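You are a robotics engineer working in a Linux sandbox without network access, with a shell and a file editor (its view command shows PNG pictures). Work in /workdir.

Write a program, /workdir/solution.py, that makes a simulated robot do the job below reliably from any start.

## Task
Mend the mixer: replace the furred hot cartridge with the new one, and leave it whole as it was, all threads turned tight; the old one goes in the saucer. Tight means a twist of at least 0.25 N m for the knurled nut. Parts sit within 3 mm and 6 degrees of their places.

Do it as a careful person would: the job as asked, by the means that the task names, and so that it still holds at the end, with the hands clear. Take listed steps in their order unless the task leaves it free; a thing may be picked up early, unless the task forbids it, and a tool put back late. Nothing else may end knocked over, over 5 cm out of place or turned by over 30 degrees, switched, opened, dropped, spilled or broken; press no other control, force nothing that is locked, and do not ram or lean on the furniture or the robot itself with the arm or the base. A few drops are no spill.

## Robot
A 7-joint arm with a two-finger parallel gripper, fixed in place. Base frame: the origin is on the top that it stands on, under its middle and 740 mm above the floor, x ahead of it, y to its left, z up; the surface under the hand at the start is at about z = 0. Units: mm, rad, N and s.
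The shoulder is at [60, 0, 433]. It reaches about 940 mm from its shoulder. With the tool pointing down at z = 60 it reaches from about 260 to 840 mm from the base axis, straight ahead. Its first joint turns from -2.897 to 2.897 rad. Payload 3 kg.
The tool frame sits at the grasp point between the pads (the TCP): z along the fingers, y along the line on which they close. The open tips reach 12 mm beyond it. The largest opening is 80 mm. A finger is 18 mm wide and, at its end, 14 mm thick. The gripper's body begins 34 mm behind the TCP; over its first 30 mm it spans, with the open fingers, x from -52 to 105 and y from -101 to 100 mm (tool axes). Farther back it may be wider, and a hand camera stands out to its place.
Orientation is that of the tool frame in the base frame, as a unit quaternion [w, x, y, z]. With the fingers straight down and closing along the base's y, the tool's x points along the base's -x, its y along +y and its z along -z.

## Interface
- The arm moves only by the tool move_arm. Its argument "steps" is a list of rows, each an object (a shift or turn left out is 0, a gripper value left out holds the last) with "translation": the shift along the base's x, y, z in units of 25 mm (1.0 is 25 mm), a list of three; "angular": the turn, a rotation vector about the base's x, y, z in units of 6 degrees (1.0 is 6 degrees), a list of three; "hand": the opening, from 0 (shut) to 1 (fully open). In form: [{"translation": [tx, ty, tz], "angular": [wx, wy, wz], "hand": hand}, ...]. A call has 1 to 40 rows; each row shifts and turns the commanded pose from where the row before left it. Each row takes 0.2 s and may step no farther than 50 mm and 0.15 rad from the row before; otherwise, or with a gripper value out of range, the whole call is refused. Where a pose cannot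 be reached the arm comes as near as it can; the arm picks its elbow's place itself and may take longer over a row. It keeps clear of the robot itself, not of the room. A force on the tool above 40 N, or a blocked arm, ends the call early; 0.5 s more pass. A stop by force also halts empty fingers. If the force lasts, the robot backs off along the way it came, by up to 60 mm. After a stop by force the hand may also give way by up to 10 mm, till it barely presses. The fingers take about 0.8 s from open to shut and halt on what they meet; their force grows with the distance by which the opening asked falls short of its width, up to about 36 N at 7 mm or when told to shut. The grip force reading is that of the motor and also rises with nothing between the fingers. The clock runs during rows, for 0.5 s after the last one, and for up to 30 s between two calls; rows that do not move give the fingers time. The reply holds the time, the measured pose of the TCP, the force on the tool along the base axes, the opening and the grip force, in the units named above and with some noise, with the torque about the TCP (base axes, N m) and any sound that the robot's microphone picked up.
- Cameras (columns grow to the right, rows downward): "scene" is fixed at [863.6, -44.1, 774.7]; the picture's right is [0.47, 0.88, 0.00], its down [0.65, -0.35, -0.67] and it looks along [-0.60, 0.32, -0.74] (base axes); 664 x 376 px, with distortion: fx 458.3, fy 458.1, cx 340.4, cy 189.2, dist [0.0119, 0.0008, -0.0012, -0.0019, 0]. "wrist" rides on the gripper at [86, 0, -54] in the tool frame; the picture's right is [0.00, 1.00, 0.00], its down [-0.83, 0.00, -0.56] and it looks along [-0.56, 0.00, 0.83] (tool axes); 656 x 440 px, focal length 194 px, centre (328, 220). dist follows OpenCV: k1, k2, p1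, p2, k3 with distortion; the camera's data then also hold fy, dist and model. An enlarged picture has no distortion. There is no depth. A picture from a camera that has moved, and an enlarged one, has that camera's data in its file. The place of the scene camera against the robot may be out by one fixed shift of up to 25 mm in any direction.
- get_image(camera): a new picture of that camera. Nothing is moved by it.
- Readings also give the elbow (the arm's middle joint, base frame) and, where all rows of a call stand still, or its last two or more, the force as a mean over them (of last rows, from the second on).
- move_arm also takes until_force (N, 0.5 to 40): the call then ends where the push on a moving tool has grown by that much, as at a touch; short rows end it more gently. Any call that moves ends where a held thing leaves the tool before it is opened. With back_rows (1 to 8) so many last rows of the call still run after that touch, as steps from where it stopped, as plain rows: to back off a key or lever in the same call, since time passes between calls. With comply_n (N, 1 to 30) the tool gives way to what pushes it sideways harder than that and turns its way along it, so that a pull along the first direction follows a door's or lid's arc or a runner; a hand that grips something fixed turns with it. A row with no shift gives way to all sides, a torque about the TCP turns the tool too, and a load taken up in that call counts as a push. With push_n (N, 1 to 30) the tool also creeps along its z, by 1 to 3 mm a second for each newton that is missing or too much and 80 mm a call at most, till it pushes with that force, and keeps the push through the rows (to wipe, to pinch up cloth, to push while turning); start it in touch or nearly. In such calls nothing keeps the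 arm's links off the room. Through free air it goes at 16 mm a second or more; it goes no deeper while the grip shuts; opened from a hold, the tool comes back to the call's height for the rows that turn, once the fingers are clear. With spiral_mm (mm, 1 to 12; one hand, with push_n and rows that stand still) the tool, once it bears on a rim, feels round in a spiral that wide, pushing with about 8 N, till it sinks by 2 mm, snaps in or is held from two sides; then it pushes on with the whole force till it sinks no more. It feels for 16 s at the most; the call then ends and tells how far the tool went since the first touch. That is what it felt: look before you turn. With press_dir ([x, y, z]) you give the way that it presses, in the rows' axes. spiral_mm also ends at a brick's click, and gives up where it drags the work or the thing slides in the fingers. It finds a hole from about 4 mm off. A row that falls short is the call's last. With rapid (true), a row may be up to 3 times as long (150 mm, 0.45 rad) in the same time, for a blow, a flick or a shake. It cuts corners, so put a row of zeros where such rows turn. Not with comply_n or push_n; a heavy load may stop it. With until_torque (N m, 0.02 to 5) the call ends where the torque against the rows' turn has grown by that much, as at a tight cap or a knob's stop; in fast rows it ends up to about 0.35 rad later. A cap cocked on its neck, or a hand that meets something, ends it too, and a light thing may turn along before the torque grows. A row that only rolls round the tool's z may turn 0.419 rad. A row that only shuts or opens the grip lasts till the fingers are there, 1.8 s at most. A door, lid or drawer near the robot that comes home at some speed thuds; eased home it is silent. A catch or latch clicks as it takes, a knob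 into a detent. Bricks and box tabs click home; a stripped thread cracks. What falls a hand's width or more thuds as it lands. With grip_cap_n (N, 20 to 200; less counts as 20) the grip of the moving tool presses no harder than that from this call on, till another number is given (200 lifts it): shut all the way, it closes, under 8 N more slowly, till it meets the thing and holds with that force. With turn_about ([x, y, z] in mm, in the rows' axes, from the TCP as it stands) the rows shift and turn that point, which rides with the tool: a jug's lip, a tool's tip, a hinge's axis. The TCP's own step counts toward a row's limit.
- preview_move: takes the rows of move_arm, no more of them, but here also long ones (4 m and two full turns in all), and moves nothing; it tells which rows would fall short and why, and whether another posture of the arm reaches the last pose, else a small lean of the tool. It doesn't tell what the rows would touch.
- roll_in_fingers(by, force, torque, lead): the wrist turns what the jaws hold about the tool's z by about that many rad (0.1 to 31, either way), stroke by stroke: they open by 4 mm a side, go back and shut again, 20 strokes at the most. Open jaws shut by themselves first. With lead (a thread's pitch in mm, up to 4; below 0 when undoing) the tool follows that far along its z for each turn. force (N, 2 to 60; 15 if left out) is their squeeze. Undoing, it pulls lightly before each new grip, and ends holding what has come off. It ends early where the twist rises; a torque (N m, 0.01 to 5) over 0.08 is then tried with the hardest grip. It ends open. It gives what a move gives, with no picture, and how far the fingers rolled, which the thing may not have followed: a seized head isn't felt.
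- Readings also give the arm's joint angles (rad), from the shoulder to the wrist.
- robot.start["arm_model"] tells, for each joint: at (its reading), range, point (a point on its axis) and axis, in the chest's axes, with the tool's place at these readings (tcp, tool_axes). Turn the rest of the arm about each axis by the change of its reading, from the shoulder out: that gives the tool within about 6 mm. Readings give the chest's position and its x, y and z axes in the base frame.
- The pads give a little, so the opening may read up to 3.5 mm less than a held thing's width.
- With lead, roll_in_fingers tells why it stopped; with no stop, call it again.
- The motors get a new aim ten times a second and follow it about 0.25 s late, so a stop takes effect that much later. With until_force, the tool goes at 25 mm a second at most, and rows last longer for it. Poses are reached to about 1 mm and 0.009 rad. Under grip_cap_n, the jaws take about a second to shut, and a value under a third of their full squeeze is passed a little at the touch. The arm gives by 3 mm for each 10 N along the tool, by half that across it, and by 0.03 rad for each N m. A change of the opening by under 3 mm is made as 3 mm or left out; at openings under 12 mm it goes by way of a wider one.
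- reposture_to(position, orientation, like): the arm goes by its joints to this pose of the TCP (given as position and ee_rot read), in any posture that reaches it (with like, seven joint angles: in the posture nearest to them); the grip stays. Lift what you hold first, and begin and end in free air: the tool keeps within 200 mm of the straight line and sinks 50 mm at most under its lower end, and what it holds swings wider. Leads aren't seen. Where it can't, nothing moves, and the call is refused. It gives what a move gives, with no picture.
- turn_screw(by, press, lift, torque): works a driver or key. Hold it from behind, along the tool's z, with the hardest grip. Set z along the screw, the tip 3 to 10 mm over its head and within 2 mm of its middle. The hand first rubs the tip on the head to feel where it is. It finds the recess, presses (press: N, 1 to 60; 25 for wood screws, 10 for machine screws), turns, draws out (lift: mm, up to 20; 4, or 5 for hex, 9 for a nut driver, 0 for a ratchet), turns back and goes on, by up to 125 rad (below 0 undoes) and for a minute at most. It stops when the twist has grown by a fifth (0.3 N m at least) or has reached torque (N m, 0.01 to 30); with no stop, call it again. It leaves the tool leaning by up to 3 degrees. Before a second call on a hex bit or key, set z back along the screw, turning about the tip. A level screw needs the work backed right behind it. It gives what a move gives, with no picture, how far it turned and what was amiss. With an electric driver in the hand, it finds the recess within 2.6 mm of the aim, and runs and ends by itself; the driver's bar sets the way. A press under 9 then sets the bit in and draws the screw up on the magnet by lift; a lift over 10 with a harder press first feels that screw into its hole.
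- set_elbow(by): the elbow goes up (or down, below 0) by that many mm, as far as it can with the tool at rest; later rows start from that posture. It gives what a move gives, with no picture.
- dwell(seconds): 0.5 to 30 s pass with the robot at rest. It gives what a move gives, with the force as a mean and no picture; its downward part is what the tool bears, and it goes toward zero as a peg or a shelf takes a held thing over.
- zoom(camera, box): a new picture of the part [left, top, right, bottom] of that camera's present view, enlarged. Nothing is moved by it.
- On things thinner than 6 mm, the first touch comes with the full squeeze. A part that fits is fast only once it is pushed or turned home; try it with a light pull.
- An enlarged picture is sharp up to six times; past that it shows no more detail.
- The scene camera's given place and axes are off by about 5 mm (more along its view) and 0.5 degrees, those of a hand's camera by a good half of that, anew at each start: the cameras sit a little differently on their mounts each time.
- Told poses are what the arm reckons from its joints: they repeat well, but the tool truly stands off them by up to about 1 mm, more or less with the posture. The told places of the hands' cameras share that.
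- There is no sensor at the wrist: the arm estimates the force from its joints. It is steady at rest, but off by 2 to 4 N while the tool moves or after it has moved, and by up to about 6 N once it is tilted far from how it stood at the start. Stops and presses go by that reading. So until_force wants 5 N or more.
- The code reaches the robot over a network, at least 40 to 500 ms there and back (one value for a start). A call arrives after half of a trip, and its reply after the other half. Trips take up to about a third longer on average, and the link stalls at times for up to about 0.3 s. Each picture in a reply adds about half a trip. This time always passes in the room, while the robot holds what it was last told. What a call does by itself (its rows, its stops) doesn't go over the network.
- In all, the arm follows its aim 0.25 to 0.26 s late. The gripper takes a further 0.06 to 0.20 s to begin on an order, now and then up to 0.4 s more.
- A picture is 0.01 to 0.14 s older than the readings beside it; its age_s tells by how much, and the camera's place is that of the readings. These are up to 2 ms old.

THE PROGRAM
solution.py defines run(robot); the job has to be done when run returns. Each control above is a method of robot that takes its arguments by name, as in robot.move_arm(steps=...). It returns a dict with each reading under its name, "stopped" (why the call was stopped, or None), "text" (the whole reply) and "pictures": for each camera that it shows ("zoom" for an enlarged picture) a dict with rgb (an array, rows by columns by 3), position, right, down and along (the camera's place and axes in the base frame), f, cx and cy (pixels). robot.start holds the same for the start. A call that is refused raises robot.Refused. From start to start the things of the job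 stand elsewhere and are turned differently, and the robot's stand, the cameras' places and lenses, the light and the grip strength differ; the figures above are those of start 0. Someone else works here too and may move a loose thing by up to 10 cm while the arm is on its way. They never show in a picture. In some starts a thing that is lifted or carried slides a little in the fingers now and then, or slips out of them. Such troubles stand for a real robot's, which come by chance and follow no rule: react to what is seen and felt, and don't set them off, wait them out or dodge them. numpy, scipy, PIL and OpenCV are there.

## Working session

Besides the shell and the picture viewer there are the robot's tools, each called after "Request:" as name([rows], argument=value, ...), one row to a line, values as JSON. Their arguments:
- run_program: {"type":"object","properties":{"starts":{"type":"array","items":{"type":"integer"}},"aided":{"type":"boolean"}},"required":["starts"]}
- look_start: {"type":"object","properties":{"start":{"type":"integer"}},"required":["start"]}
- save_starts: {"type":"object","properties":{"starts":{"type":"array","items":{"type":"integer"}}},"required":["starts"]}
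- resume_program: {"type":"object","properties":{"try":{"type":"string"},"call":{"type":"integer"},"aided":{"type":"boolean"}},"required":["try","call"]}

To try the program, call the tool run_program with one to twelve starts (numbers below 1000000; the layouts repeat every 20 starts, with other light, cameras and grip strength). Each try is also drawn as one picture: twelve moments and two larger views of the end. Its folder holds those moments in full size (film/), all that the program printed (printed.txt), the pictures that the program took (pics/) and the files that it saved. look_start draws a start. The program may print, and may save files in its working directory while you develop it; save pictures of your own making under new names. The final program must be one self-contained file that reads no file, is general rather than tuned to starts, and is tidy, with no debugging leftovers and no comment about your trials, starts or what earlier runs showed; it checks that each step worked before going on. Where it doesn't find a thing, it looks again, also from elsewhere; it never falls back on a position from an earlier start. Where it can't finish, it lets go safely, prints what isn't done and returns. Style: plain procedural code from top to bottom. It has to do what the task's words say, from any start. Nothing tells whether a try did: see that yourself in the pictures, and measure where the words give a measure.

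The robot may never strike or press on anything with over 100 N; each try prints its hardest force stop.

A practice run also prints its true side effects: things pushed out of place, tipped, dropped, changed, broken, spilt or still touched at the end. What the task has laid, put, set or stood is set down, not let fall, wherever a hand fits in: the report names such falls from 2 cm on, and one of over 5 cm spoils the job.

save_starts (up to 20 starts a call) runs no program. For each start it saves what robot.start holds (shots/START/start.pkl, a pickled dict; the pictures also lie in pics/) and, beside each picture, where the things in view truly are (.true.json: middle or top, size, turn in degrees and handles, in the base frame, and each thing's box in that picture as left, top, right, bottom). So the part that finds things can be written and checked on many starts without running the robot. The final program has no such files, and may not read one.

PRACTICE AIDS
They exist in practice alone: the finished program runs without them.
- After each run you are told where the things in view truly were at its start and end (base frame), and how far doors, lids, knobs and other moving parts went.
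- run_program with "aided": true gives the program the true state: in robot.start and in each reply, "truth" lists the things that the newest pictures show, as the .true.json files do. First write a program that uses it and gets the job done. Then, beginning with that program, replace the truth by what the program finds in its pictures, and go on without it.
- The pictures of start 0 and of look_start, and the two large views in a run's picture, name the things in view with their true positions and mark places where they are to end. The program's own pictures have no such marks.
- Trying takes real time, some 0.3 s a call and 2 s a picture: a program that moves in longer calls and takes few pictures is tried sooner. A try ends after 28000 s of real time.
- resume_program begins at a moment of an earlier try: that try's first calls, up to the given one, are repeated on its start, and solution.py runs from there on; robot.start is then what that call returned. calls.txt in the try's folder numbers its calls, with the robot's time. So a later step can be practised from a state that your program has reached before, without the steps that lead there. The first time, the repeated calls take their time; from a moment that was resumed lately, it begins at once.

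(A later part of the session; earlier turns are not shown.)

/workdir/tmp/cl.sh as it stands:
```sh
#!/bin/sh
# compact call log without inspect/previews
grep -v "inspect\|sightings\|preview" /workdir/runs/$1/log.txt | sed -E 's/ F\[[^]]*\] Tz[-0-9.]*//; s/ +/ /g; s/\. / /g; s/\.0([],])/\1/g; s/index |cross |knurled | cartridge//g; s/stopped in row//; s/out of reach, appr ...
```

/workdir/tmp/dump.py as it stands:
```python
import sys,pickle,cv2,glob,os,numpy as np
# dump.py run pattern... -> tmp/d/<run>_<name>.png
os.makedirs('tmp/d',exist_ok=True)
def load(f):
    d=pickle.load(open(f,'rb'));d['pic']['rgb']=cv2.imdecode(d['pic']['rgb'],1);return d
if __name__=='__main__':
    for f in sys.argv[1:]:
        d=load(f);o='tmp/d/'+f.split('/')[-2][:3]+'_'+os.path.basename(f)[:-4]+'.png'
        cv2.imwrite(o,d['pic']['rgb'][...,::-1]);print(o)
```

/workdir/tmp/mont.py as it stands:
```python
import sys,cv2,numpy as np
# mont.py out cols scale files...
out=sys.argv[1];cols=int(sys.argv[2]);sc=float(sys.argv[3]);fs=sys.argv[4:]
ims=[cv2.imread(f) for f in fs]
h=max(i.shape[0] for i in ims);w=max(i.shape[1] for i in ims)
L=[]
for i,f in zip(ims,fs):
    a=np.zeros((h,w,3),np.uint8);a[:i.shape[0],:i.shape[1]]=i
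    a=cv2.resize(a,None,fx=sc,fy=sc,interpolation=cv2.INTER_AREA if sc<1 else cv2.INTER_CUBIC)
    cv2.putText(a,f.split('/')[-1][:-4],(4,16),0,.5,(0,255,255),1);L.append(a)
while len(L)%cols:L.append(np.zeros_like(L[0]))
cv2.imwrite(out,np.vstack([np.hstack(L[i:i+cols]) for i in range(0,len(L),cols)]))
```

Request:
run_program(starts=[252,253,254,255,256,257,258,259,260,261,262,263], aided=true)

```text
start 252: the program ran to its end; ended at 595 s after 360 calls; force stops 0; side effects: none; picture: runs/048_start252/film.png
truly, at the start (base frame, mm): spare mixer tap middle [504.0, 285.0, 124.0], turned 17.0 degrees; chrome shroud middle [439.0, 240.0, 79.0], turned 17.0 degrees; cross head middle [439.0, 240.0, 112.0], turned 17.0 degrees; chrome shroud middle [583.0, 284.0, 79.0], turned 17.0 degrees; cross head middle [583.0, 284.0, 112.0], turned 17.0 degrees; hot index button middle [439.0, 240.0, 129.0], turned 17.0 degrees; cold index button middle [583.0, 284.0, 129.0], turned 17.0 degrees; mixer scrap top [811.0, 268.0, 5.0], turned 18.0 degrees
truly, at the end (base frame, mm): spare mixer tap middle [503.0, 284.0, 124.0], turned 17.0 degrees; chrome shroud middle [438.0, 238.0, 79.0], turned 18.0 degrees; cross head middle [439.0, 239.0, 112.0], turned 19.0 degrees; chrome shroud middle [581.0, 283.0, 79.0], turned 17.0 degrees; cross head middle [581.0, 283.0, 112.0], turned 17.0 degrees; hot index button middle [438.0, 239.0, 129.0], turned 17.0 degrees; cold index button middle [581.0, 283.0, 129.0], turned 17.0 degrees; furred hot cartridge middle [786.0, 259.0, 35.0], turned 20.0 degrees; mixer scrap top [811.0, 268.0, 5.0], turned 18.0 degrees; blue parts tray middle [201.0, 285.0, 5.0], turned 7.0 degrees; mixer tap leaflet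 middle [518.0, 557.0, 133.0], turned 4.0 degrees

start 253: the program ran to its end; ended at 593 s after 359 calls; force stops 0; side effects: none; picture: runs/048_start253/film.png
truly, at the start (base frame, mm): spare mixer tap middle [248.0, 537.0, 124.0], turned 47.0 degrees; new cartridge middle [-7.0, 366.0, 34.0], turned 45.0 degrees; chrome shroud middle [214.0, 466.0, 79.0], turned 47.0 degrees; cross head middle [214.0, 466.0, 112.0], turned 47.0 degrees; chrome shroud middle [316.0, 576.0, 79.0], turned 47.0 degrees; cross head middle [316.0, 576.0, 112.0], turned 47.0 degrees; hot index button middle [214.0, 466.0, 129.0], turned 47.0 degrees; cold index button middle [316.0, 576.0, 129.0], turned 47.0 degrees; mixer scrap top [419.0, 731.0, 5.0], turned 45.0 degrees; mixer tap leaflet middle [-87.0, 678.0, 133.0], turned 43.0 degrees; blue parts tray middle [-56.0, 345.0, 5.0], turned 45.0 degrees
truly, at the end (base frame, mm): spare mixer tap middle [248.0, 536.0, 124.0], turned 48.0 degrees; chrome shroud middle [215.0, 464.0, 79.0], turned 48.0 degrees; cross head middle [216.0, 465.0, 112.0], turned 45.0 degrees; chrome shroud middle [316.0, 575.0, 79.0], turned 48.0 degrees; cross head middle [316.0, 575.0, 112.0], turned 48.0 degrees; hot index button middle [215.0, 464.0, 129.0], turned 47.0 degrees; cold index button middle [316.0, 575.0, 129.0], turned 48.0 degrees; furred hot cartridge middle [413.0, 712.0, 35.0], turned 64.0 degrees; mixer scrap top [419.0, 731.0, 5.0], turned 45.0 degrees; blue parts tray middle [-56.0, 345.0, 5.0], turned 45.0 degrees; mixer tap leaflet middle [-87.0, 678.0, 133.0], turned 43.0 degrees; saucer middle [419.0, 731.0, 12.0], turned 45.0 degrees

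start 254: the program ran to its end; ended at 599 s after 358 calls; force stops 0; side effects: none; picture: runs/048_start254/film.png
truly, at the start (base frame, mm): spare mixer tap middle [512.0, 212.0, 124.0], turned -30.0 degrees; new cartridge middle [228.0, 245.0, 34.0], turned 6.0 degrees; chrome shroud middle [435.0, 228.0, 79.0], turned -30.0 degrees; cross head middle [435.0, 228.0, 112.0], turned -30.0 degrees; chrome shroud middle [566.0, 154.0, 79.0], turned -30.0 degrees; cross head middle [566.0, 154.0, 112.0], turned -30.0 degrees; hot index button middle [435.0, 228.0, 129.0], turned -30.0 degrees; cold index button middle [566.0, 154.0, 129.0], turned -30.0 degrees; mixer scrap top [771.0, 351.0, 5.0], turned -1.0 degrees; mixer tap leaflet middle [412.0, 558.0, 133.0], turned 0.0 degrees; blue parts tray middle [176.0, 259.0, 5.0], turned 6.0 degrees
truly, at the end (base frame, mm): spare mixer tap middle [512.0, 212.0, 124.0], turned -29.0 degrees; chrome shroud middle [435.0, 229.0, 79.0], turned -39.0 degrees; cross head middle [434.0, 229.0, 112.0], turned -30.0 degrees; chrome shroud middle [565.0, 155.0, 79.0], turned -30.0 degrees; cross head middle [565.0, 155.0, 112.0], turned -30.0 degrees; hot index button middle [435.0, 228.0, 129.0], turned -55.0 degrees; cold index button middle [565.0, 155.0, 129.0], turned -29.0 degrees; furred hot cartridge middle [749.0, 343.0, 35.0], turned 21.0 degrees; mixer scrap top [771.0, 351.0, 5.0], turned -1.0 degrees; mixer tap leaflet middle [412.0, 558.0, 133.0], turned 0.0 degrees; blue parts tray middle [176.0, 259.0, 5.0], turned 6.0 degrees

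start 255: the program ran to its end; ended at 549 s after 321 calls; force stops 0; side effects: none; picture: runs/048_start255/film.png
truly, at the start (base frame, mm): spare mixer tap middle [379.0, 324.0, 124.0], turned -37.0 degrees; chrome shroud middle [304.0, 349.0, 79.0], turned -37.0 degrees; cross head middle [304.0, 349.0, 112.0], turned -37.0 degrees; chrome shroud middle [425.0, 260.0, 79.0], turned -37.0 degrees; cross head middle [425.0, 260.0, 112.0], turned -37.0 degrees; hot index button middle [304.0, 349.0, 129.0], turned -37.0 degrees; cold index button middle [425.0, 260.0, 129.0], turned -37.0 degrees; mixer scrap top [624.0, 297.0, 5.0], turned 10.0 degrees; saucer middle [624.0, 297.0, 12.0], turned 10.0 degrees; mixer tap leaflet middle [321.0, 603.0, 133.0], turned 5.0 degrees
truly, at the end (base frame, mm): spare mixer tap middle [400.0, 321.0, 124.0], turned -41.0 degrees; new cartridge middle [327.0, 352.0, 92.0], turned -85.0 degrees; chrome shroud middle [424.0, -11.0, 21.0], turned -1.0 degrees; cross head middle [678.0, 138.0, 12.0], turned 13.0 degrees; chrome shroud middle [440.0, 253.0, 79.0], turned -41.0 degrees; cross head middle [440.0, 253.0, 112.0], turned -41.0 degrees; knurled nut middle [327.0, 352.0, 85.0], turned -7.0 degrees; hot index button middle [529.0, 4.0, 7.0], turned 26.0 degrees; cold index button middle [441.0, 253.0, 129.0], turned -41.0 degrees; furred hot cartridge middle [626.0, 298.0, 35.0], turned 19.0 degrees; mixer scrap top [624.0, 297.0, 5.0], turned 10.0 degrees; mixer tap leaflet middle [321.0, 603.0, 133.0], turned 5.0 degrees; blue parts tray middle [42.0, 319.0, 5.0], turned 7.0 degrees; saucer middle [624.0, 297.0, 12.0], turned 10.0 degrees
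SLIP old cartridge [296. 229. 137.] call 187
SEARCH old cartridge [258.2 257.8  12. ] yaw 92 up 0.0 true [260.0, 229.0, 12.0] yaw 3.0 tilt 90
SEARCH old cartridge [258.3 257.8  12. ] yaw 92 up 0.0 true [260.0, 229.0, 12.0] yaw 3.0 tilt 90
RIGHTED old cartridge
SEARCH old cartridge [  1.7 374.6   4. ] yaw -0 up 1.0 true [2.0, 375.0, 34.0] yaw -8.0 tilt 0
Stopped: the knurled nut is not between the fingers. Not done: screw the knurled nut tight; fit the shroud; fit the cross head; fit the index button; press the index button home.

start 256: the program ran to its end; ended at 132 s after 108 calls; force stops 0; side effects: none; picture: runs/048_start256/film.png
truly, at the start (base frame, mm): spare mixer tap middle [569.0, 220.0, 124.0], turned 23.0 degrees; new cartridge middle [289.0, 251.0, 34.0], turned 12.0 degrees; chrome shroud middle [510.0, 169.0, 79.0], turned 23.0 degrees; cross head middle [510.0, 169.0, 112.0], turned 23.0 degrees; chrome shroud middle [648.0, 227.0, 79.0], turned 23.0 degrees; cross head middle [648.0, 227.0, 112.0], turned 23.0 degrees; hot index button middle [510.0, 169.0, 129.0], turned 23.0 degrees; cold index button middle [648.0, 227.0, 129.0], turned 23.0 degrees; mixer scrap top [803.0, 216.0, 5.0], turned 0.0 degrees; blue parts tray middle [236.0, 260.0, 5.0], turned 12.0 degrees; mixer tap leaflet middle [644.0, 489.0, 133.0], turned -5.0 degrees
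truly, at the end (base frame, mm): spare mixer tap middle [569.0, 220.0, 124.0], turned 23.0 degrees; new cartridge middle [289.0, 251.0, 34.0], turned 12.0 degrees; chrome shroud middle [510.0, 169.0, 79.0], turned 23.0 degrees; cross head middle [510.0, 169.0, 112.0], turned 23.0 degrees; chrome shroud middle [648.0, 227.0, 79.0], turned 23.0 degrees; cross head middle [648.0, 227.0, 112.0], turned 23.0 degrees; hot index button middle [510.0, 169.0, 129.0], turned 23.0 degrees; cold index button middle [648.0, 227.0, 129.0], turned 23.0 degrees; mixer scrap top [803.0, 216.0, 5.0], turned 0.0 degrees; mixer tap leaflet middle [644.0, 489.0, 133.0], turned -5.0 degrees; blue parts tray middle [236.0, 260.0, 5.0], turned 12.0 degrees; saucer middle [803.0, 216.0, 12.0], turned 0.0 degrees
Stopped: the hot valve is not to be seen clearly. Not done: locate the hot valve; take off the index button; take off the cross head; take off the shroud; unscrew the knurled nut; put the old cartridge in the saucer; fit the new cartridge; screw the knurled nut tight; fit the shroud; fit the cross head; fit the index button; press the index button home.

start 257: the program ran to its end; ended at 716 s after 388 calls; force stops 0; side effects: none; picture: runs/048_start257/film.png
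truly, at the start (base frame, mm): spare mixer tap middle [497.0, 313.0, 124.0], turned -8.0 degrees; new cartridge middle [210.0, 279.0, 34.0], turned -5.0 degrees; chrome shroud middle [419.0, 300.0, 79.0], turned -8.0 degrees; cross head middle [419.0, 300.0, 112.0], turned -8.0 degrees; chrome shroud middle [567.0, 278.0, 79.0], turned -8.0 degrees; cross head middle [567.0, 278.0, 112.0], turned -8.0 degrees; hot index button middle [419.0, 300.0, 129.0], turned -8.0 degrees; cold index button middle [567.0, 278.0, 129.0], turned -8.0 degrees; mixer scrap top [755.0, 320.0, 5.0], turned 32.0 degrees
truly, at the end (base frame, mm): spare mixer tap middle [496.0, 312.0, 124.0], turned -8.0 degrees; chrome shroud middle [418.0, 300.0, 79.0], turned -8.0 degrees; cross head middle [418.0, 299.0, 112.0], turned -11.0 degrees; chrome shroud middle [567.0, 278.0, 79.0], turned -8.0 degrees; cross head middle [567.0, 278.0, 112.0], turned -8.0 degrees; hot index button middle [419.0, 299.0, 129.0], turned -98.0 degrees; cold index button middle [567.0, 278.0, 129.0], turned -8.0 degrees; furred hot cartridge middle [740.0, 318.0, 35.0], turned 31.0 degrees; mixer scrap top [755.0, 320.0, 5.0], turned 32.0 degrees; mixer tap leaflet middle [432.0, 595.0, 133.0], turned 6.0 degrees; blue parts tray middle [162.0, 303.0, 5.0], turned -5.0 degrees; saucer middle [755.0, 320.0, 12.0], turned 32.0 degrees
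SLIP index button [411. 233. 154.] call 348
SEARCH index button [405.8 203.4   0. ] yaw 0 up 1.0 true [406.0, 203.0, 7.0] yaw -15.0 tilt 0

start 258: the program ran to its end; ended at 724 s after 394 calls; force stops 0; side effects: none; picture: runs/048_start258/film.png
truly, at the start (base frame, mm): spare mixer tap middle [364.0, 224.0, 124.0], turned -45.0 degrees; new cartridge middle [79.0, 317.0, 34.0], turned 12.0 degrees; chrome shroud middle [295.0, 261.0, 79.0], turned -45.0 degrees; cross head middle [295.0, 261.0, 112.0], turned -45.0 degrees; chrome shroud middle [400.0, 154.0, 79.0], turned -45.0 degrees; cross head middle [400.0, 154.0, 112.0], turned -45.0 degrees; hot index button middle [295.0, 261.0, 129.0], turned -45.0 degrees; cold index button middle [400.0, 154.0, 129.0], turned -45.0 degrees; mixer scrap top [648.0, 334.0, 5.0], turned -24.0 degrees; blue parts tray middle [26.0, 326.0, 5.0], turned 12.0 degrees; mixer tap leaflet middle [422.0, 602.0, 133.0], turned -2.0 degrees
truly, at the end (base frame, mm): spare mixer tap middle [363.0, 224.0, 124.0], turned -45.0 degrees; chrome shroud middle [293.0, 259.0, 79.0], turned -45.0 degrees; cross head middle [292.0, 259.0, 112.0], turned -49.0 degrees; chrome shroud middle [399.0, 154.0, 79.0], turned -45.0 degrees; cross head middle [399.0, 154.0, 112.0], turned -45.0 degrees; hot index button middle [292.0, 259.0, 129.0], turned -45.0 degrees; cold index button middle [399.0, 154.0, 129.0], turned -45.0 degrees; furred hot cartridge middle [647.0, 329.0, 35.0], turned 29.0 degrees; mixer scrap top [648.0, 334.0, 5.0], turned -24.0 degrees; blue parts tray middle [26.0, 326.0, 5.0], turned 12.0 degrees; mixer tap leaflet middle [422.0, 602.0, 133.0], turned -2.0 degrees

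start 259: the program ran to its end; ended at 607 s after 357 calls; force stops 0; side effects: none; picture: runs/048_start259/film.png
truly, at the start (base frame, mm): spare mixer tap middle [421.0, 199.0, 124.0], turned -15.0 degrees; chrome shroud middle [342.0, 195.0, 79.0], turned -15.0 degrees; cross head middle [342.0, 195.0, 112.0], turned -15.0 degrees; chrome shroud middle [487.0, 156.0, 79.0], turned -15.0 degrees; cross head middle [487.0, 156.0, 112.0], turned -15.0 degrees; hot index button middle [342.0, 195.0, 129.0], turned -15.0 degrees; cold index button middle [487.0, 156.0, 129.0], turned -15.0 degrees; mixer scrap top [658.0, 240.0, 5.0], turned -3.0 degrees
truly, at the end (base frame, mm): spare mixer tap middle [420.0, 199.0, 124.0], turned -15.0 degrees; chrome shroud middle [342.0, 196.0, 79.0], turned -15.0 degrees; cross head middle [341.0, 195.0, 112.0], turned -17.0 degrees; chrome shroud middle [487.0, 157.0, 79.0], turned -15.0 degrees; cross head middle [487.0, 157.0, 112.0], turned -15.0 degrees; hot index button middle [342.0, 195.0, 129.0], turned -15.0 degrees; cold index button middle [487.0, 157.0, 129.0], turned -15.0 degrees; furred hot cartridge middle [655.0, 243.0, 35.0], turned 22.0 degrees; mixer scrap top [658.0, 240.0, 5.0], turned -3.0 degrees; mixer tap leaflet middle [471.0, 509.0, 133.0], turned 11.0 degrees; blue parts tray middle [69.0, 293.0, 5.0], turned -4.0 degrees; saucer middle [658.0, 240.0, 12.0], turned -3.0 degrees

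start 260: the program ran to its end; ended at 31 s after 23 calls; force stops 0; side effects: none; picture: runs/048_start260/film.png
truly, at the start (base frame, mm): spare mixer tap middle [376.0, 273.0, 124.0], turned -30.0 degrees; new cartridge middle [113.0, 259.0, 34.0], turned 0.0 degrees; chrome shroud middle [299.0, 290.0, 79.0], turned -30.0 degrees; cross head middle [299.0, 290.0, 112.0], turned -30.0 degrees; chrome shroud middle [429.0, 215.0, 79.0], turned -30.0 degrees; cross head middle [429.0, 215.0, 112.0], turned -30.0 degrees; hot index button middle [299.0, 290.0, 129.0], turned -30.0 degrees; cold index button middle [429.0, 215.0, 129.0], turned -30.0 degrees; mixer scrap top [622.0, 277.0, 5.0], turned -2.0 degrees
truly, at the end (base frame, mm): spare mixer tap middle [376.0, 273.0, 124.0], turned -30.0 degrees; new cartridge middle [113.0, 259.0, 34.0], turned 0.0 degrees; chrome shroud middle [299.0, 290.0, 79.0], turned -30.0 degrees; cross head middle [299.0, 290.0, 112.0], turned -30.0 degrees; chrome shroud middle [429.0, 215.0, 79.0], turned -30.0 degrees; cross head middle [429.0, 215.0, 112.0], turned -30.0 degrees; hot index button middle [299.0, 290.0, 129.0], turned -30.0 degrees; cold index button middle [429.0, 215.0, 129.0], turned -30.0 degrees; mixer scrap top [622.0, 277.0, 5.0], turned -2.0 degrees
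Stopped: the new cartridge is not to be seen. Not done: find the things; locate the hot valve; take off the index button; take off the cross head; take off the shroud; unscrew the knurled nut; put the old cartridge in the saucer; fit the new cartridge; screw the knurled nut tight; fit the shroud; fit the cross head; fit the index button; press the index button home.

start 261: the program ran to its end; ended at 613 s after 371 calls; force stops 0; side effects: none; picture: runs/048_start261/film.png
truly, at the start (base frame, mm): spare mixer tap middle [236.0, 476.0, 124.0], turned 76.0 degrees; new cartridge middle [-33.0, 358.0, 34.0], turned 48.0 degrees; chrome shroud middle [240.0, 398.0, 79.0], turned 76.0 degrees; cross head middle [240.0, 398.0, 112.0], turned 76.0 degrees; chrome shroud middle [278.0, 543.0, 79.0], turned 76.0 degrees; cross head middle [278.0, 543.0, 112.0], turned 76.0 degrees; hot index button middle [240.0, 398.0, 129.0], turned 76.0 degrees; cold index button middle [278.0, 543.0, 129.0], turned 76.0 degrees; mixer scrap top [394.0, 737.0, 5.0], turned 79.0 degrees; blue parts tray middle [-81.0, 334.0, 5.0], turned 48.0 degrees; mixer tap leaflet middle [65.0, 808.0, 133.0], turned 52.0 degrees
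truly, at the end (base frame, mm): spare mixer tap middle [236.0, 475.0, 124.0], turned 76.0 degrees; chrome shroud middle [241.0, 396.0, 79.0], turned 75.0 degrees; cross head middle [241.0, 396.0, 112.0], turned 73.0 degrees; chrome shroud middle [278.0, 541.0, 79.0], turned 76.0 degrees; cross head middle [278.0, 541.0, 112.0], turned 76.0 degrees; hot index button middle [240.0, 397.0, 129.0], turned 75.0 degrees; cold index button middle [278.0, 542.0, 129.0], turned 76.0 degrees; furred hot cartridge middle [385.0, 716.0, 35.0], turned 66.0 degrees; mixer scrap top [394.0, 737.0, 5.0], turned 79.0 degrees; blue parts tray middle [-81.0, 334.0, 5.0], turned 48.0 degrees

start 262: the program ran to its end; ended at 774 s after 386 calls; force stops 0; side effects: none; picture: runs/048_start262/film.png
truly, at the start (base frame, mm): spare mixer tap middle [507.0, 197.0, 124.0], turned -29.0 degrees; new cartridge middle [229.0, 246.0, 34.0], turned 3.0 degrees; chrome shroud middle [430.0, 213.0, 79.0], turned -29.0 degrees; cross head middle [430.0, 213.0, 112.0], turned -29.0 degrees; chrome shroud middle [561.0, 139.0, 79.0], turned -29.0 degrees; cross head middle [561.0, 139.0, 112.0], turned -29.0 degrees; hot index button middle [430.0, 213.0, 129.0], turned -29.0 degrees; cold index button middle [561.0, 139.0, 129.0], turned -29.0 degrees; mixer scrap top [767.0, 264.0, 5.0], turned -1.0 degrees
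truly, at the end (base frame, mm): spare mixer tap middle [507.0, 197.0, 124.0], turned -29.0 degrees; chrome shroud middle [430.0, 213.0, 79.0], turned -36.0 degrees; cross head middle [429.0, 212.0, 112.0], turned -32.0 degrees; chrome shroud middle [561.0, 140.0, 79.0], turned -29.0 degrees; cross head middle [561.0, 140.0, 112.0], turned -29.0 degrees; hot index button middle [429.0, 212.0, 129.0], turned -28.0 degrees; cold index button middle [561.0, 140.0, 129.0], turned -29.0 degrees; furred hot cartridge middle [763.0, 262.0, 35.0], turned 20.0 degrees; mixer scrap top [767.0, 264.0, 5.0], turned -1.0 degrees; blue parts tray middle [178.0, 263.0, 5.0], turned 3.0 degrees; mixer tap leaflet middle [489.0, 550.0, 133.0], turned -2.0 degrees; saucer middle [767.0, 264.0, 12.0], turned -1.0 degrees
SLIP knurled nut [556. -11. 114.] call 159
SEARCH knurled nut [512.7  10.1   0. ] yaw -0 up 1.0 true [513.0, 10.0, 12.0] yaw -10.0 tilt 0

start 263: the program ran to its end; ended at 698 s after 382 calls; force stops 0; side effects: none; picture: runs/048_start263/film.png
truly, at the start (base frame, mm): spare mixer tap middle [521.0, 330.0, 124.0], turned -8.0 degrees; new cartridge middle [253.0, 243.0, 34.0], turned -8.0 degrees; chrome shroud middle [443.0, 317.0, 79.0], turned -8.0 degrees; cross head middle [443.0, 317.0, 112.0], turned -8.0 degrees; chrome shroud middle [592.0, 296.0, 79.0], turned -8.0 degrees; cross head middle [592.0, 296.0, 112.0], turned -8.0 degrees; hot index button middle [443.0, 317.0, 129.0], turned -8.0 degrees; cold index button middle [592.0, 296.0, 129.0], turned -8.0 degrees; mixer scrap top [796.0, 353.0, 5.0], turned 10.0 degrees
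truly, at the end (base frame, mm): spare mixer tap middle [520.0, 330.0, 124.0], turned -8.0 degrees; chrome shroud middle [444.0, 318.0, 79.0], turned -8.0 degrees; cross head middle [443.0, 317.0, 112.0], turned -11.0 degrees; chrome shroud middle [591.0, 296.0, 79.0], turned -8.0 degrees; cross head middle [591.0, 296.0, 112.0], turned -8.0 degrees; hot index button middle [443.0, 317.0, 129.0], turned -7.0 degrees; cold index button middle [591.0, 296.0, 129.0], turned -8.0 degrees; mixer tap leaflet middle [461.0, 545.0, 133.0], turned 1.0 degrees; blue parts tray middle [206.0, 269.0, 5.0], turned -8.0 degrees
SEARCH cross head [519.7 122.    0. ] yaw 5 up 1.0 true [519.0, 122.0, 12.0] yaw 7.0 tilt 0
```

```bash
cd /workdir && echo "--- 260"; tmp/cl.sh 048_start260 140; echo "--- 256"; grep -v "#" runs/048_start256/log.txt | grep -v "^[0-9]* track" | sed -E 's/ +/ /g; s/match index button//; s/yaw [-0-9.]* (up|tilt) [0-9.]*//g' | cut -c1-150 | head -42; python tmp/dump.py runs/048_start260/d*overview.pkl >/dev/null; python tmp/mont.py tmp/m.png 3 0.75 $(ls tmp/d/048*overview* | tail -6)
```

```text
--- 260
 #1 1 survey move p[454, -40.8, 400.2] o80.0 q[-0.1, -0.4, 0, 2.6, 0, 1, -0.1] 
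 #3 3 overview move p[428.5, -38.1, 479.9] o80.0 q[-0.1, -0.6, 0, 2.5, 0, 1.2, -0] 
 #6 8 find_mixer move p[298.8, 282.8, 379.8] o80.0 q[0.2, -0.6, 0.6, 2.7, 0.4, 1, 1] 
8 track True 0.72 hot err [ 2.7 -3.4] yaw -30.3/-30.0
 #9 12 overview move p[424.9, 63.2, 480] o80.0 q[0.1, -0.6, 0.1, 2.5, 0.1, 1.2, -0] 
12 match saucer [627 276.5 0 ] yaw -0 up 1.0 (0.66, 0.95)
 #12 16 overview move p[299, 282.8, 479.6] o80.0 q[0.4, -0.6, 0.4, 2.5, 0.2, 1.2, -0.2] 
16 match saucer [625.7 278.6 0 ] yaw -0 up 1.0 (0.67, 0.93)
 #15 20 overview move p[61.1, 369.8, 479.8] o80.0 q[0.8, -0.7, 0.6, 2.5, 0.4, 1.3, -0.4] 
20 match saucer [620.3 280.2 0 ] yaw -0 up 1.0 (0.57, 0.67)
 #18 22 overview move p[28, 368.2, 480.5] o80.0 q[0.9, -0.7, 0.6, 2.5, 0.4, 1.3, -0.4] 
22 match saucer None (0.51, 0.4)
 #21 29 overview move p[379.6, -186.3, 480.4] o80.0 q[-0.3, -0.6, -0.2, 2.5, -0.1, 1.2, 0.1] 
29 match saucer [624.1 273.2 0 ] yaw -0 up 1.0 (0.7, 0.92)
 #23 30 leave move p[379.6, -185.9, 480.3] o80.0 q[-0.3, -0.6, -0.2, 2.5, -0.1, 1.2, 0.1] 
--- 256
13 match saucer [804.9 222.4 0. ]  (0.64, 0.81)
17 match saucer [816.5 222.5 0. ]  (0.64, 0.95)
20 survey ['saucer [804.9 222.4 0. ] ', 'new cartridge [284.1 253.2 4. ]  true [289.0, 251.0, 34.0] ']
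20 Done: find the things 16
39  None true [510.0, 169.0, 129.0]  (0.33, 1.0)
39  [507. 169.3 123. ]  true [510.0, 169.0, 129.0]  (0.33, 1.0)
39  None true [510.0, 169.0, 129.0]  (0.32, 1.0)
39  None true [510.0, 169.0, 129.0]  (0.33, 1.0)
39 mount False [0. 0. 0. 0. 0. 0.] label [ 0. -41. 35.] hot err [-1.1 0.7] yaw 23.3/23.0
39  None true [510.0, 169.0, 129.0]  (0.33, 1.0)
39  [507.1 169.4 123. ]  true [510.0, 169.0, 129.0]  (0.33, 1.0)
39  None true [510.0, 169.0, 129.0]  (0.31, 1.0)
39  None true [510.0, 169.0, 129.0]  (0.33, 1.0)
39 mount False [0. 0. 0. 0. 0. 0.] label [ 0. -41. 35.] hot err [-1.1 0.7] yaw 23.3/23.0
53  None true [510.0, 169.0, 129.0]  (0.33, 1.0)
53  [507.1 169.4 123. ]  true [510.0, 169.0, 129.0]  (0.33, 1.0)
53  None true [510.0, 169.0, 129.0]  (0.32, 1.0)
53  None true [510.0, 169.0, 129.0]  (0.33, 1.0)
53  None true [510.0, 169.0, 129.0]  (0.29, 1.0)
53  None true [510.0, 169.0, 129.0]  (0.32, 1.0)
53  None true [510.0, 169.0, 129.0]  (0.31, 1.0)
53 mount False [0. 0. 0. 0. 0. 0.] label [ 0. -41. 35.] hot err [0. 0.7] yaw 23.0/23.0
53  None true [510.0, 169.0, 129.0]  (0.33, 1.0)
53  [507.1 169.4 123. ]  true [510.0, 169.0, 129.0]  (0.33, 1.0)
53  None true [510.0, 169.0, 129.0]  (0.32, 1.0)
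53  None true [510.0, 169.0, 129.0]  (0.33, 1.0)
53  None true [510.0, 169.0, 129.0]  (0.31, 0.96)
53  None true [510.0, 169.0, 129.0]  (0.28, 1.0)
53  None true [510.0, 169.0, 129.0]  (0.31, 1.0)
53 mount False [0. 0. 0. 0. 0. 0.] label [ 0. -41. 35.] hot err [0. 0.7] yaw 23.0/23.0
72  None true [510.0, 169.0, 129.0]  (0.31, 1.0)
72  None true [510.0, 169.0, 129.0]  (0.31, 1.0)
72  None true [510.0, 169.0, 129.0]  (0.3, 1.0)
72  None true [510.0, 169.0, 129.0]  (0.32, 1.0)
72 mount False [0. 0. 0. 0. 0. 0.] label [ 0. -41. 35.] hot err [-1.2 0.6] yaw 23.3/23.0
72  None true [510.0, 169.0, 129.0]  (0.31, 1.0)
72  None true [510.0, 169.0, 129.0]  (0.31, 1.0)
72  None true [510.0, 169.0, 129.0]  (0.3, 1.0)
72  None true [510.0, 169.0, 129.0]  (0.32, 1.0)
72 mount False [0. 0. 0. 0. 0. 0.] label [ 0. -41. 35.] hot err [-1.2 0.6] yaw 23.3/23.0
86  None true [510.0, 169.0, 129.0]  (0.31, 1.0)
86  None true [510.0, 169.0, 129.0]  (0.31, 1.0)
```

View /workdir/tmp/m.png

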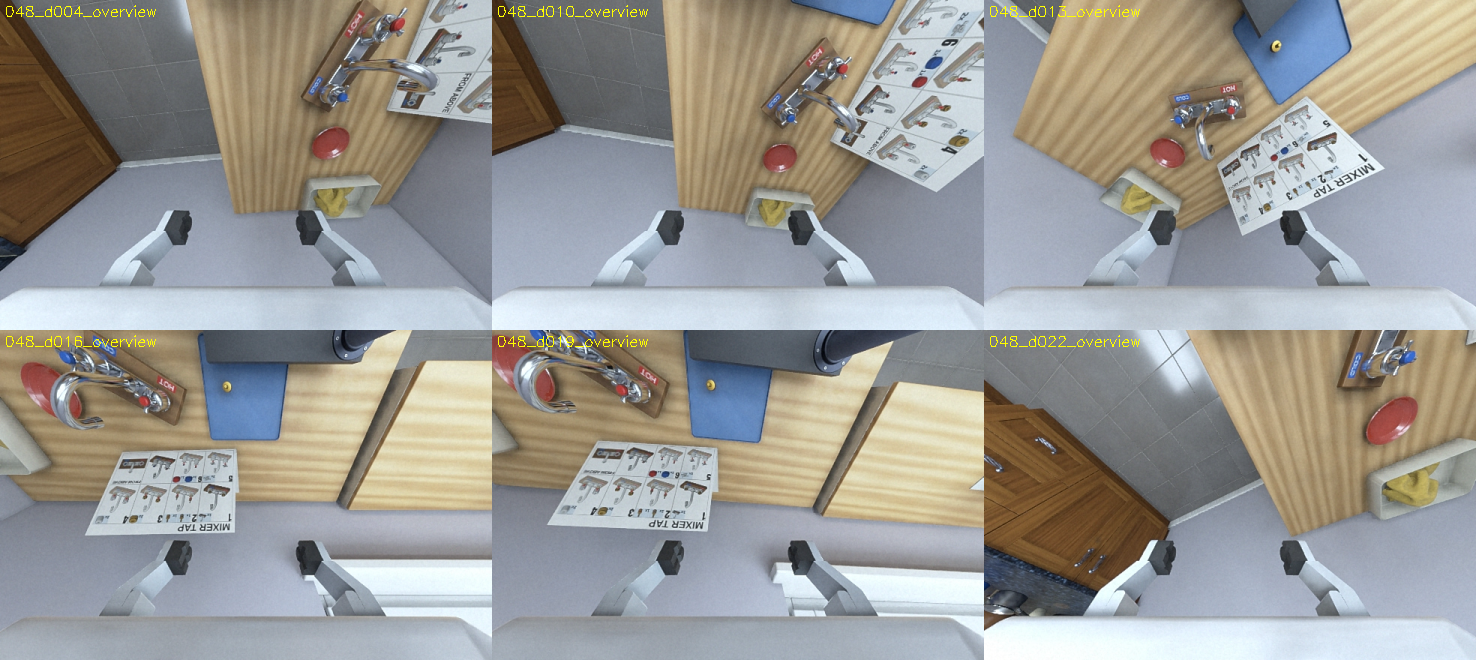

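```bash
cd /workdir; ls; ls runs | tail -20; wc -l src/*.py; cat src/c_vision.py
```

```text
__pycache__
build.sh
final.py
pics
runs
shots
solution.py
src
start0
tmp
041_start250
041_start251
042_start242
043_start242
044_start246
045_start246
046_start246
047_start246
048_start252
048_start253
048_start254
048_start255
048_start256
048_start257
048_start258
048_start259
048_start260
048_start261
048_start262
048_start263
  160 src/a_head.py
  256 src/aided_main.py
   38 src/aided_vision.py
  272 src/b_motion.py
  189 src/c_vision.py
  285 src/d_survey.py
   86 src/dev.py
  500 src/e_steps.py
 1786 total


# ---------------------------------------------------------------- pictures

def prepared(picture, mount):
    """A wrist picture with its colour masks, and with the camera where it truly sits."""
    tones = np.log(cv2.GaussianBlur(picture["rgb"].astype(np.float32), (0, 0), 0.8) + 10)
    warm, yellow = tones[..., 0] - tones[..., 1], tones[..., 1] - tones[..., 2]
    colours = {"red": (warm > 0.3) & (warm - yellow > 0.3),
               "blue": warm + yellow < -0.35,
               "brass": (yellow > 0.56) & (warm > 0) & (warm < 0.6),
               "green": (warm < -0.03) & (yellow > 0.1),
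               "pale": (np.abs(warm) < 0.15) & (np.abs(yellow + 0.04) < 0.17) & (tones[..., 1] > 4),
               "wood": (warm > 0.04) & (warm < 0.33) & (yellow > 0.16) & (yellow < 0.5)}
    view = SimpleNamespace(told=picture, tones=tones, colours={name: mask.astype(np.float32) for name, mask in colours.items()})
    return mounted(view, mount)


def mounted(view, mount):
    told = np.array([view.told["right"], view.told["down"], view.told["along"]]).T
    view.eye = view.told["position"] + told @ mount[:3]
    view.axes = told @ Rotation.from_rotvec(mount[3:], degrees=True).as_matrix()
    return view


def project(view, points):
    local = (points - view.eye) @ view.axes
    return view.told["f"] * local[..., :2] / np.maximum(local[..., 2:], 1e-3) + [view.told["cx"], view.told["cy"]]


def unproject(view, pixel, height):
    ray = view.axes @ [pixel[0] - view.told["cx"], pixel[1] - view.told["cy"], view.told["f"]]
    return view.eye + ray * (height - view.eye[2]) / min(ray[2], -1e-3)


def sample(view, layer, points):
    """A layer of the picture at a two-dimensional array of points."""
    return cv2.remap(layer, (project(view, points) - 0.5).astype(np.float32), None, cv2.INTER_LINEAR,
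                     borderMode=cv2.BORDER_REPLICATE if layer.ndim == 3 else cv2.BORDER_CONSTANT)


def look(job):
    return prepared(job.robot.get_image(camera="wrist")["pictures"]["wrist"], job.mount)


def look_at(job, point, half):
    """An enlarged picture of what lies within half of the point."""
    lens = job.lens
    local = (job.axes.T @ (point - job.tcp) - lens.eye) @ lens.axes
    size = np.array(lens.told["rgb"].shape[1::-1])
    middle = np.clip(project(lens, job.axes.T @ (point - job.tcp)), 0, size)
    span = np.minimum(half * lens.told["f"] / max(local[2], 20) * size / size[1], size / 2)
    middle = np.clip(middle, span, size - span)
    box = [float(edge) for edge in (*(middle - span), *(middle + span))]
    return prepared(job.robot.zoom(camera="wrist", box=box)["pictures"]["zoom"], job.mount)


def blobs(view, colour, height):
    """The middle and the area of each patch of a colour, taken to lie at this height."""
    count, _, stats, middles = cv2.connectedComponentsWithStats(view.colours[colour].astype(np.uint8))
    found = []
    for pixels, middle in zip(stats[1:count, cv2.CC_STAT_AREA], middles[1:] + 0.5):
        here, right, below = (unproject(view, middle + step, height) for step in ((0, 0), (1, 0), (0, 1)))
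        if pixels >= 4 and reach(here) < 1100:
            found.append((here, pixels * np.linalg.norm(np.cross(right - here, below - here))))
    return found


# ---------------------------------------------------------------- matching outlines

def outline(part, axes, toward):
    """Points on the edges that a part shows from a direction, each with the way across and along its edge."""
    side = unit(np.cross(toward, [0.001, 0.002, 1]))
    plane = np.array([side, np.cross(toward, side)]).T
    bodies = [piece @ axes.T for piece in part.pieces]
    hulls = [body[cv2.convexHull((body @ plane).astype(np.float32), returnPoints=False)[:, 0]] for body in bodies]
    rims = [ring(radius, height, 36) @ axes.T for radius, height, facing in part.rims if facing * axes[:, 2] @ toward > 0.2]
    edges = []
    for index, loop in enumerate(hulls + rims):
        closed = np.vstack([loop, loop[0]])
        lengths = np.r_[0, np.cumsum(np.linalg.norm(np.diff(closed @ plane, axis=0), axis=1))]
        marks = np.arange(0, lengths[-1], max(1.2, part.radius / 12))
        points, ahead = (np.array([np.interp(marks + step, lengths, values) for values in closed.T]).T for step in (0, 0.1))
        along = unit((ahead - points) @ plane @ plane.T)
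        shown = np.ones(len(points), bool)
        for other in hulls if index < len(hulls) else []:
            if other is not loop:
                inward = unit(np.cross(toward, np.roll(other, -1, axis=0) - other))
                shown &= (points @ inward.T - np.sum(other * inward, axis=1)).min(axis=1) < -0.5
        edges.append(np.array([points, np.cross(along, toward), along])[:, shown])
    return np.concatenate(edges, axis=1)


def edge_scores(view, edges, places, width):
    """How clearly the edges show, from 0 to 1, with their origin at each of the places."""
    points, across, along = edges
    points = places[:, None] + points

    def contrast(way):
        return np.linalg.norm(sample(view, view.tones, points + width * way) - sample(view, view.tones, points - width * way), axis=-1)
    strength = np.maximum(contrast(across) - contrast(along), 0)
    return np.mean(strength / (strength + 0.15), axis=1)


def best_place(view, edges, start, half, finest=0.15):
    """The place on the level of start, within half of it, at which the edges show best, and how well."""
    step = half / 8
    while True:
        places = start + square(half, step)
        scores = edge_scores(view, edges, places, max(0.8 * step, 1.5 * np.linalg.norm(start - view.eye) / view.told["f"]))
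        start = places[np.argmax(scores)]
        if step <= finest:
            return start, scores.max()
        half, step = 1.5 * step, step * 0.375


def match(view, part, foot, axes, half):
    """The foot of a part near the given one, the clearness of its edges and the share of its colour."""
    middle = foot + axes[:, 2] * part.height / 2
    foot, score = best_place(view, outline(part, axes, unit(view.eye - middle)), foot, half)
    return foot, score, sample(view, view.colours[part.colour], foot + part.face[None] @ axes.T).mean()


def label_edges(yaw, scale):
    size, edges = scale * np.array(LABEL_SIZE), []
    for long, short in ((0, 1), (1, 0)):
        along, across = np.eye(3)[long], np.eye(3)[short]
        edges += [(share * size[long] * along + sign * size[short] / 2 * across, sign * across, along)
                  for share in np.linspace(-0.45, 0.45, 16) for sign in (-1, 1)]
    return (np.array(edges) @ spin(yaw).T).transpose(1, 0, 2)


def match_label(view, middle, yaw, half):
    """The HOT label near the given middle and turn: these, the clearness of its edges, and its distance as told by its size."""
    shape = np.array([yaw, 1.0])
    for step in ((3, 0), (0, 0.02), (1, 0), (0, 0.007), (0.3, 0), (0, 0.002)):
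        fits = [(*best_place(view, label_edges(*other), middle, half), other) for other in shape + np.outer(range(-2, 3), step)]
        middle, score, shape = max(fits, key=lambda fit: fit[1])
        half = 1.5
    return SimpleNamespace(middle=middle, yaw=shape[0], score=score, distance=np.linalg.norm(middle - view.eye) / shape[1])


def best_match(view, part, feet, attitudes, half):
    """The clearest of the given guesses as a place, or None where the part does not show."""
    fits = [(*match(view, part, foot, axes, half), axes) for foot, axes in zip(feet, attitudes)]
    foot, score, share, axes = max(fits, key=lambda fit: fit[1] + 0.4 * fit[2])
    return placed(part, foot, axes) if score > 0.33 and share > 0.45 else None


def pose_scores(views, part, axes, middles, step):
    """How well a part that is turned so shows in all the views, with its middle at each of the places."""
    feet = middles - axes[:, 2] * part.height / 2
    inside = np.vstack([0.6 * piece[::10] + 0.4 * piece.mean(axis=0) for piece in part.pieces])
    scores = 0
    for view in views:
        sight = view.eye - middles.mean(axis=0)
        scores += edge_scores(view, outline(part, axes, unit(sight)), feet, max(0.8 * step, 1.5 * np.linalg.norm(sight) / view.told["f"]))
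        scores += 0.3 * np.minimum(sample(view, view.colours[part.colour], feet[:, None] + inside @ axes.T).mean(axis=1), 0.6)
    return scores / len(views)


def refined(views, part, axes, middle):
    """Shift and turn a part, by ever smaller steps, till it fits the views best: its score and its place."""
    shifts = np.vstack([square(1, 1) + rise * UP for rise in (-1, 0, 1)])
    turns = np.vstack([np.zeros(3), np.eye(3)[:2 + (part is HEAD)], -np.eye(3)[:2 + (part is HEAD)]])
    for step in (1.5, 1.5, 1.5, 1, 1, 1, 0.6, 0.6, 0.6, 0.3, 0.3):
        attitudes = axes @ Rotation.from_rotvec(3 * step * turns, degrees=True).as_matrix()
        scores = np.array([pose_scores(views, part, attitude, middle + step * shifts, step) for attitude in attitudes])
        turn, shift = np.unravel_index(np.argmax(scores), scores.shape)
        axes, middle = attitudes[turn], middle + step * shifts[shift]
    return scores.max(), placed(part, middle - axes[:, 2] * part.height / 2, axes)


def rough_poses(views, part, guesses):
    """The best score, axes and middle for each guess: a part's axes and the places that its middle may have."""
    fits = []
    for axes, middles in guesses:
        scores = pose_scores(views, part, axes, middles, 2)
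        fits.append((scores.max(), axes, middles[np.argmax(scores)]))
    return fits


def best_pose(views, part, guesses):
    """The place of a part, refined from the best few guesses that differ."""
    leaders = []
    for _, axes, middle in sorted(rough_poses(views, part, guesses), key=lambda fit: -fit[0]):
        if len(leaders) < 5 and all(axes[:, 2] @ other[:, 2] < 0.9 for other, _ in leaders):
            leaders.append((axes, middle))
    return max((refined(views, part, axes, middle) for axes, middle in leaders), key=lambda fit: fit[0])[1]
```

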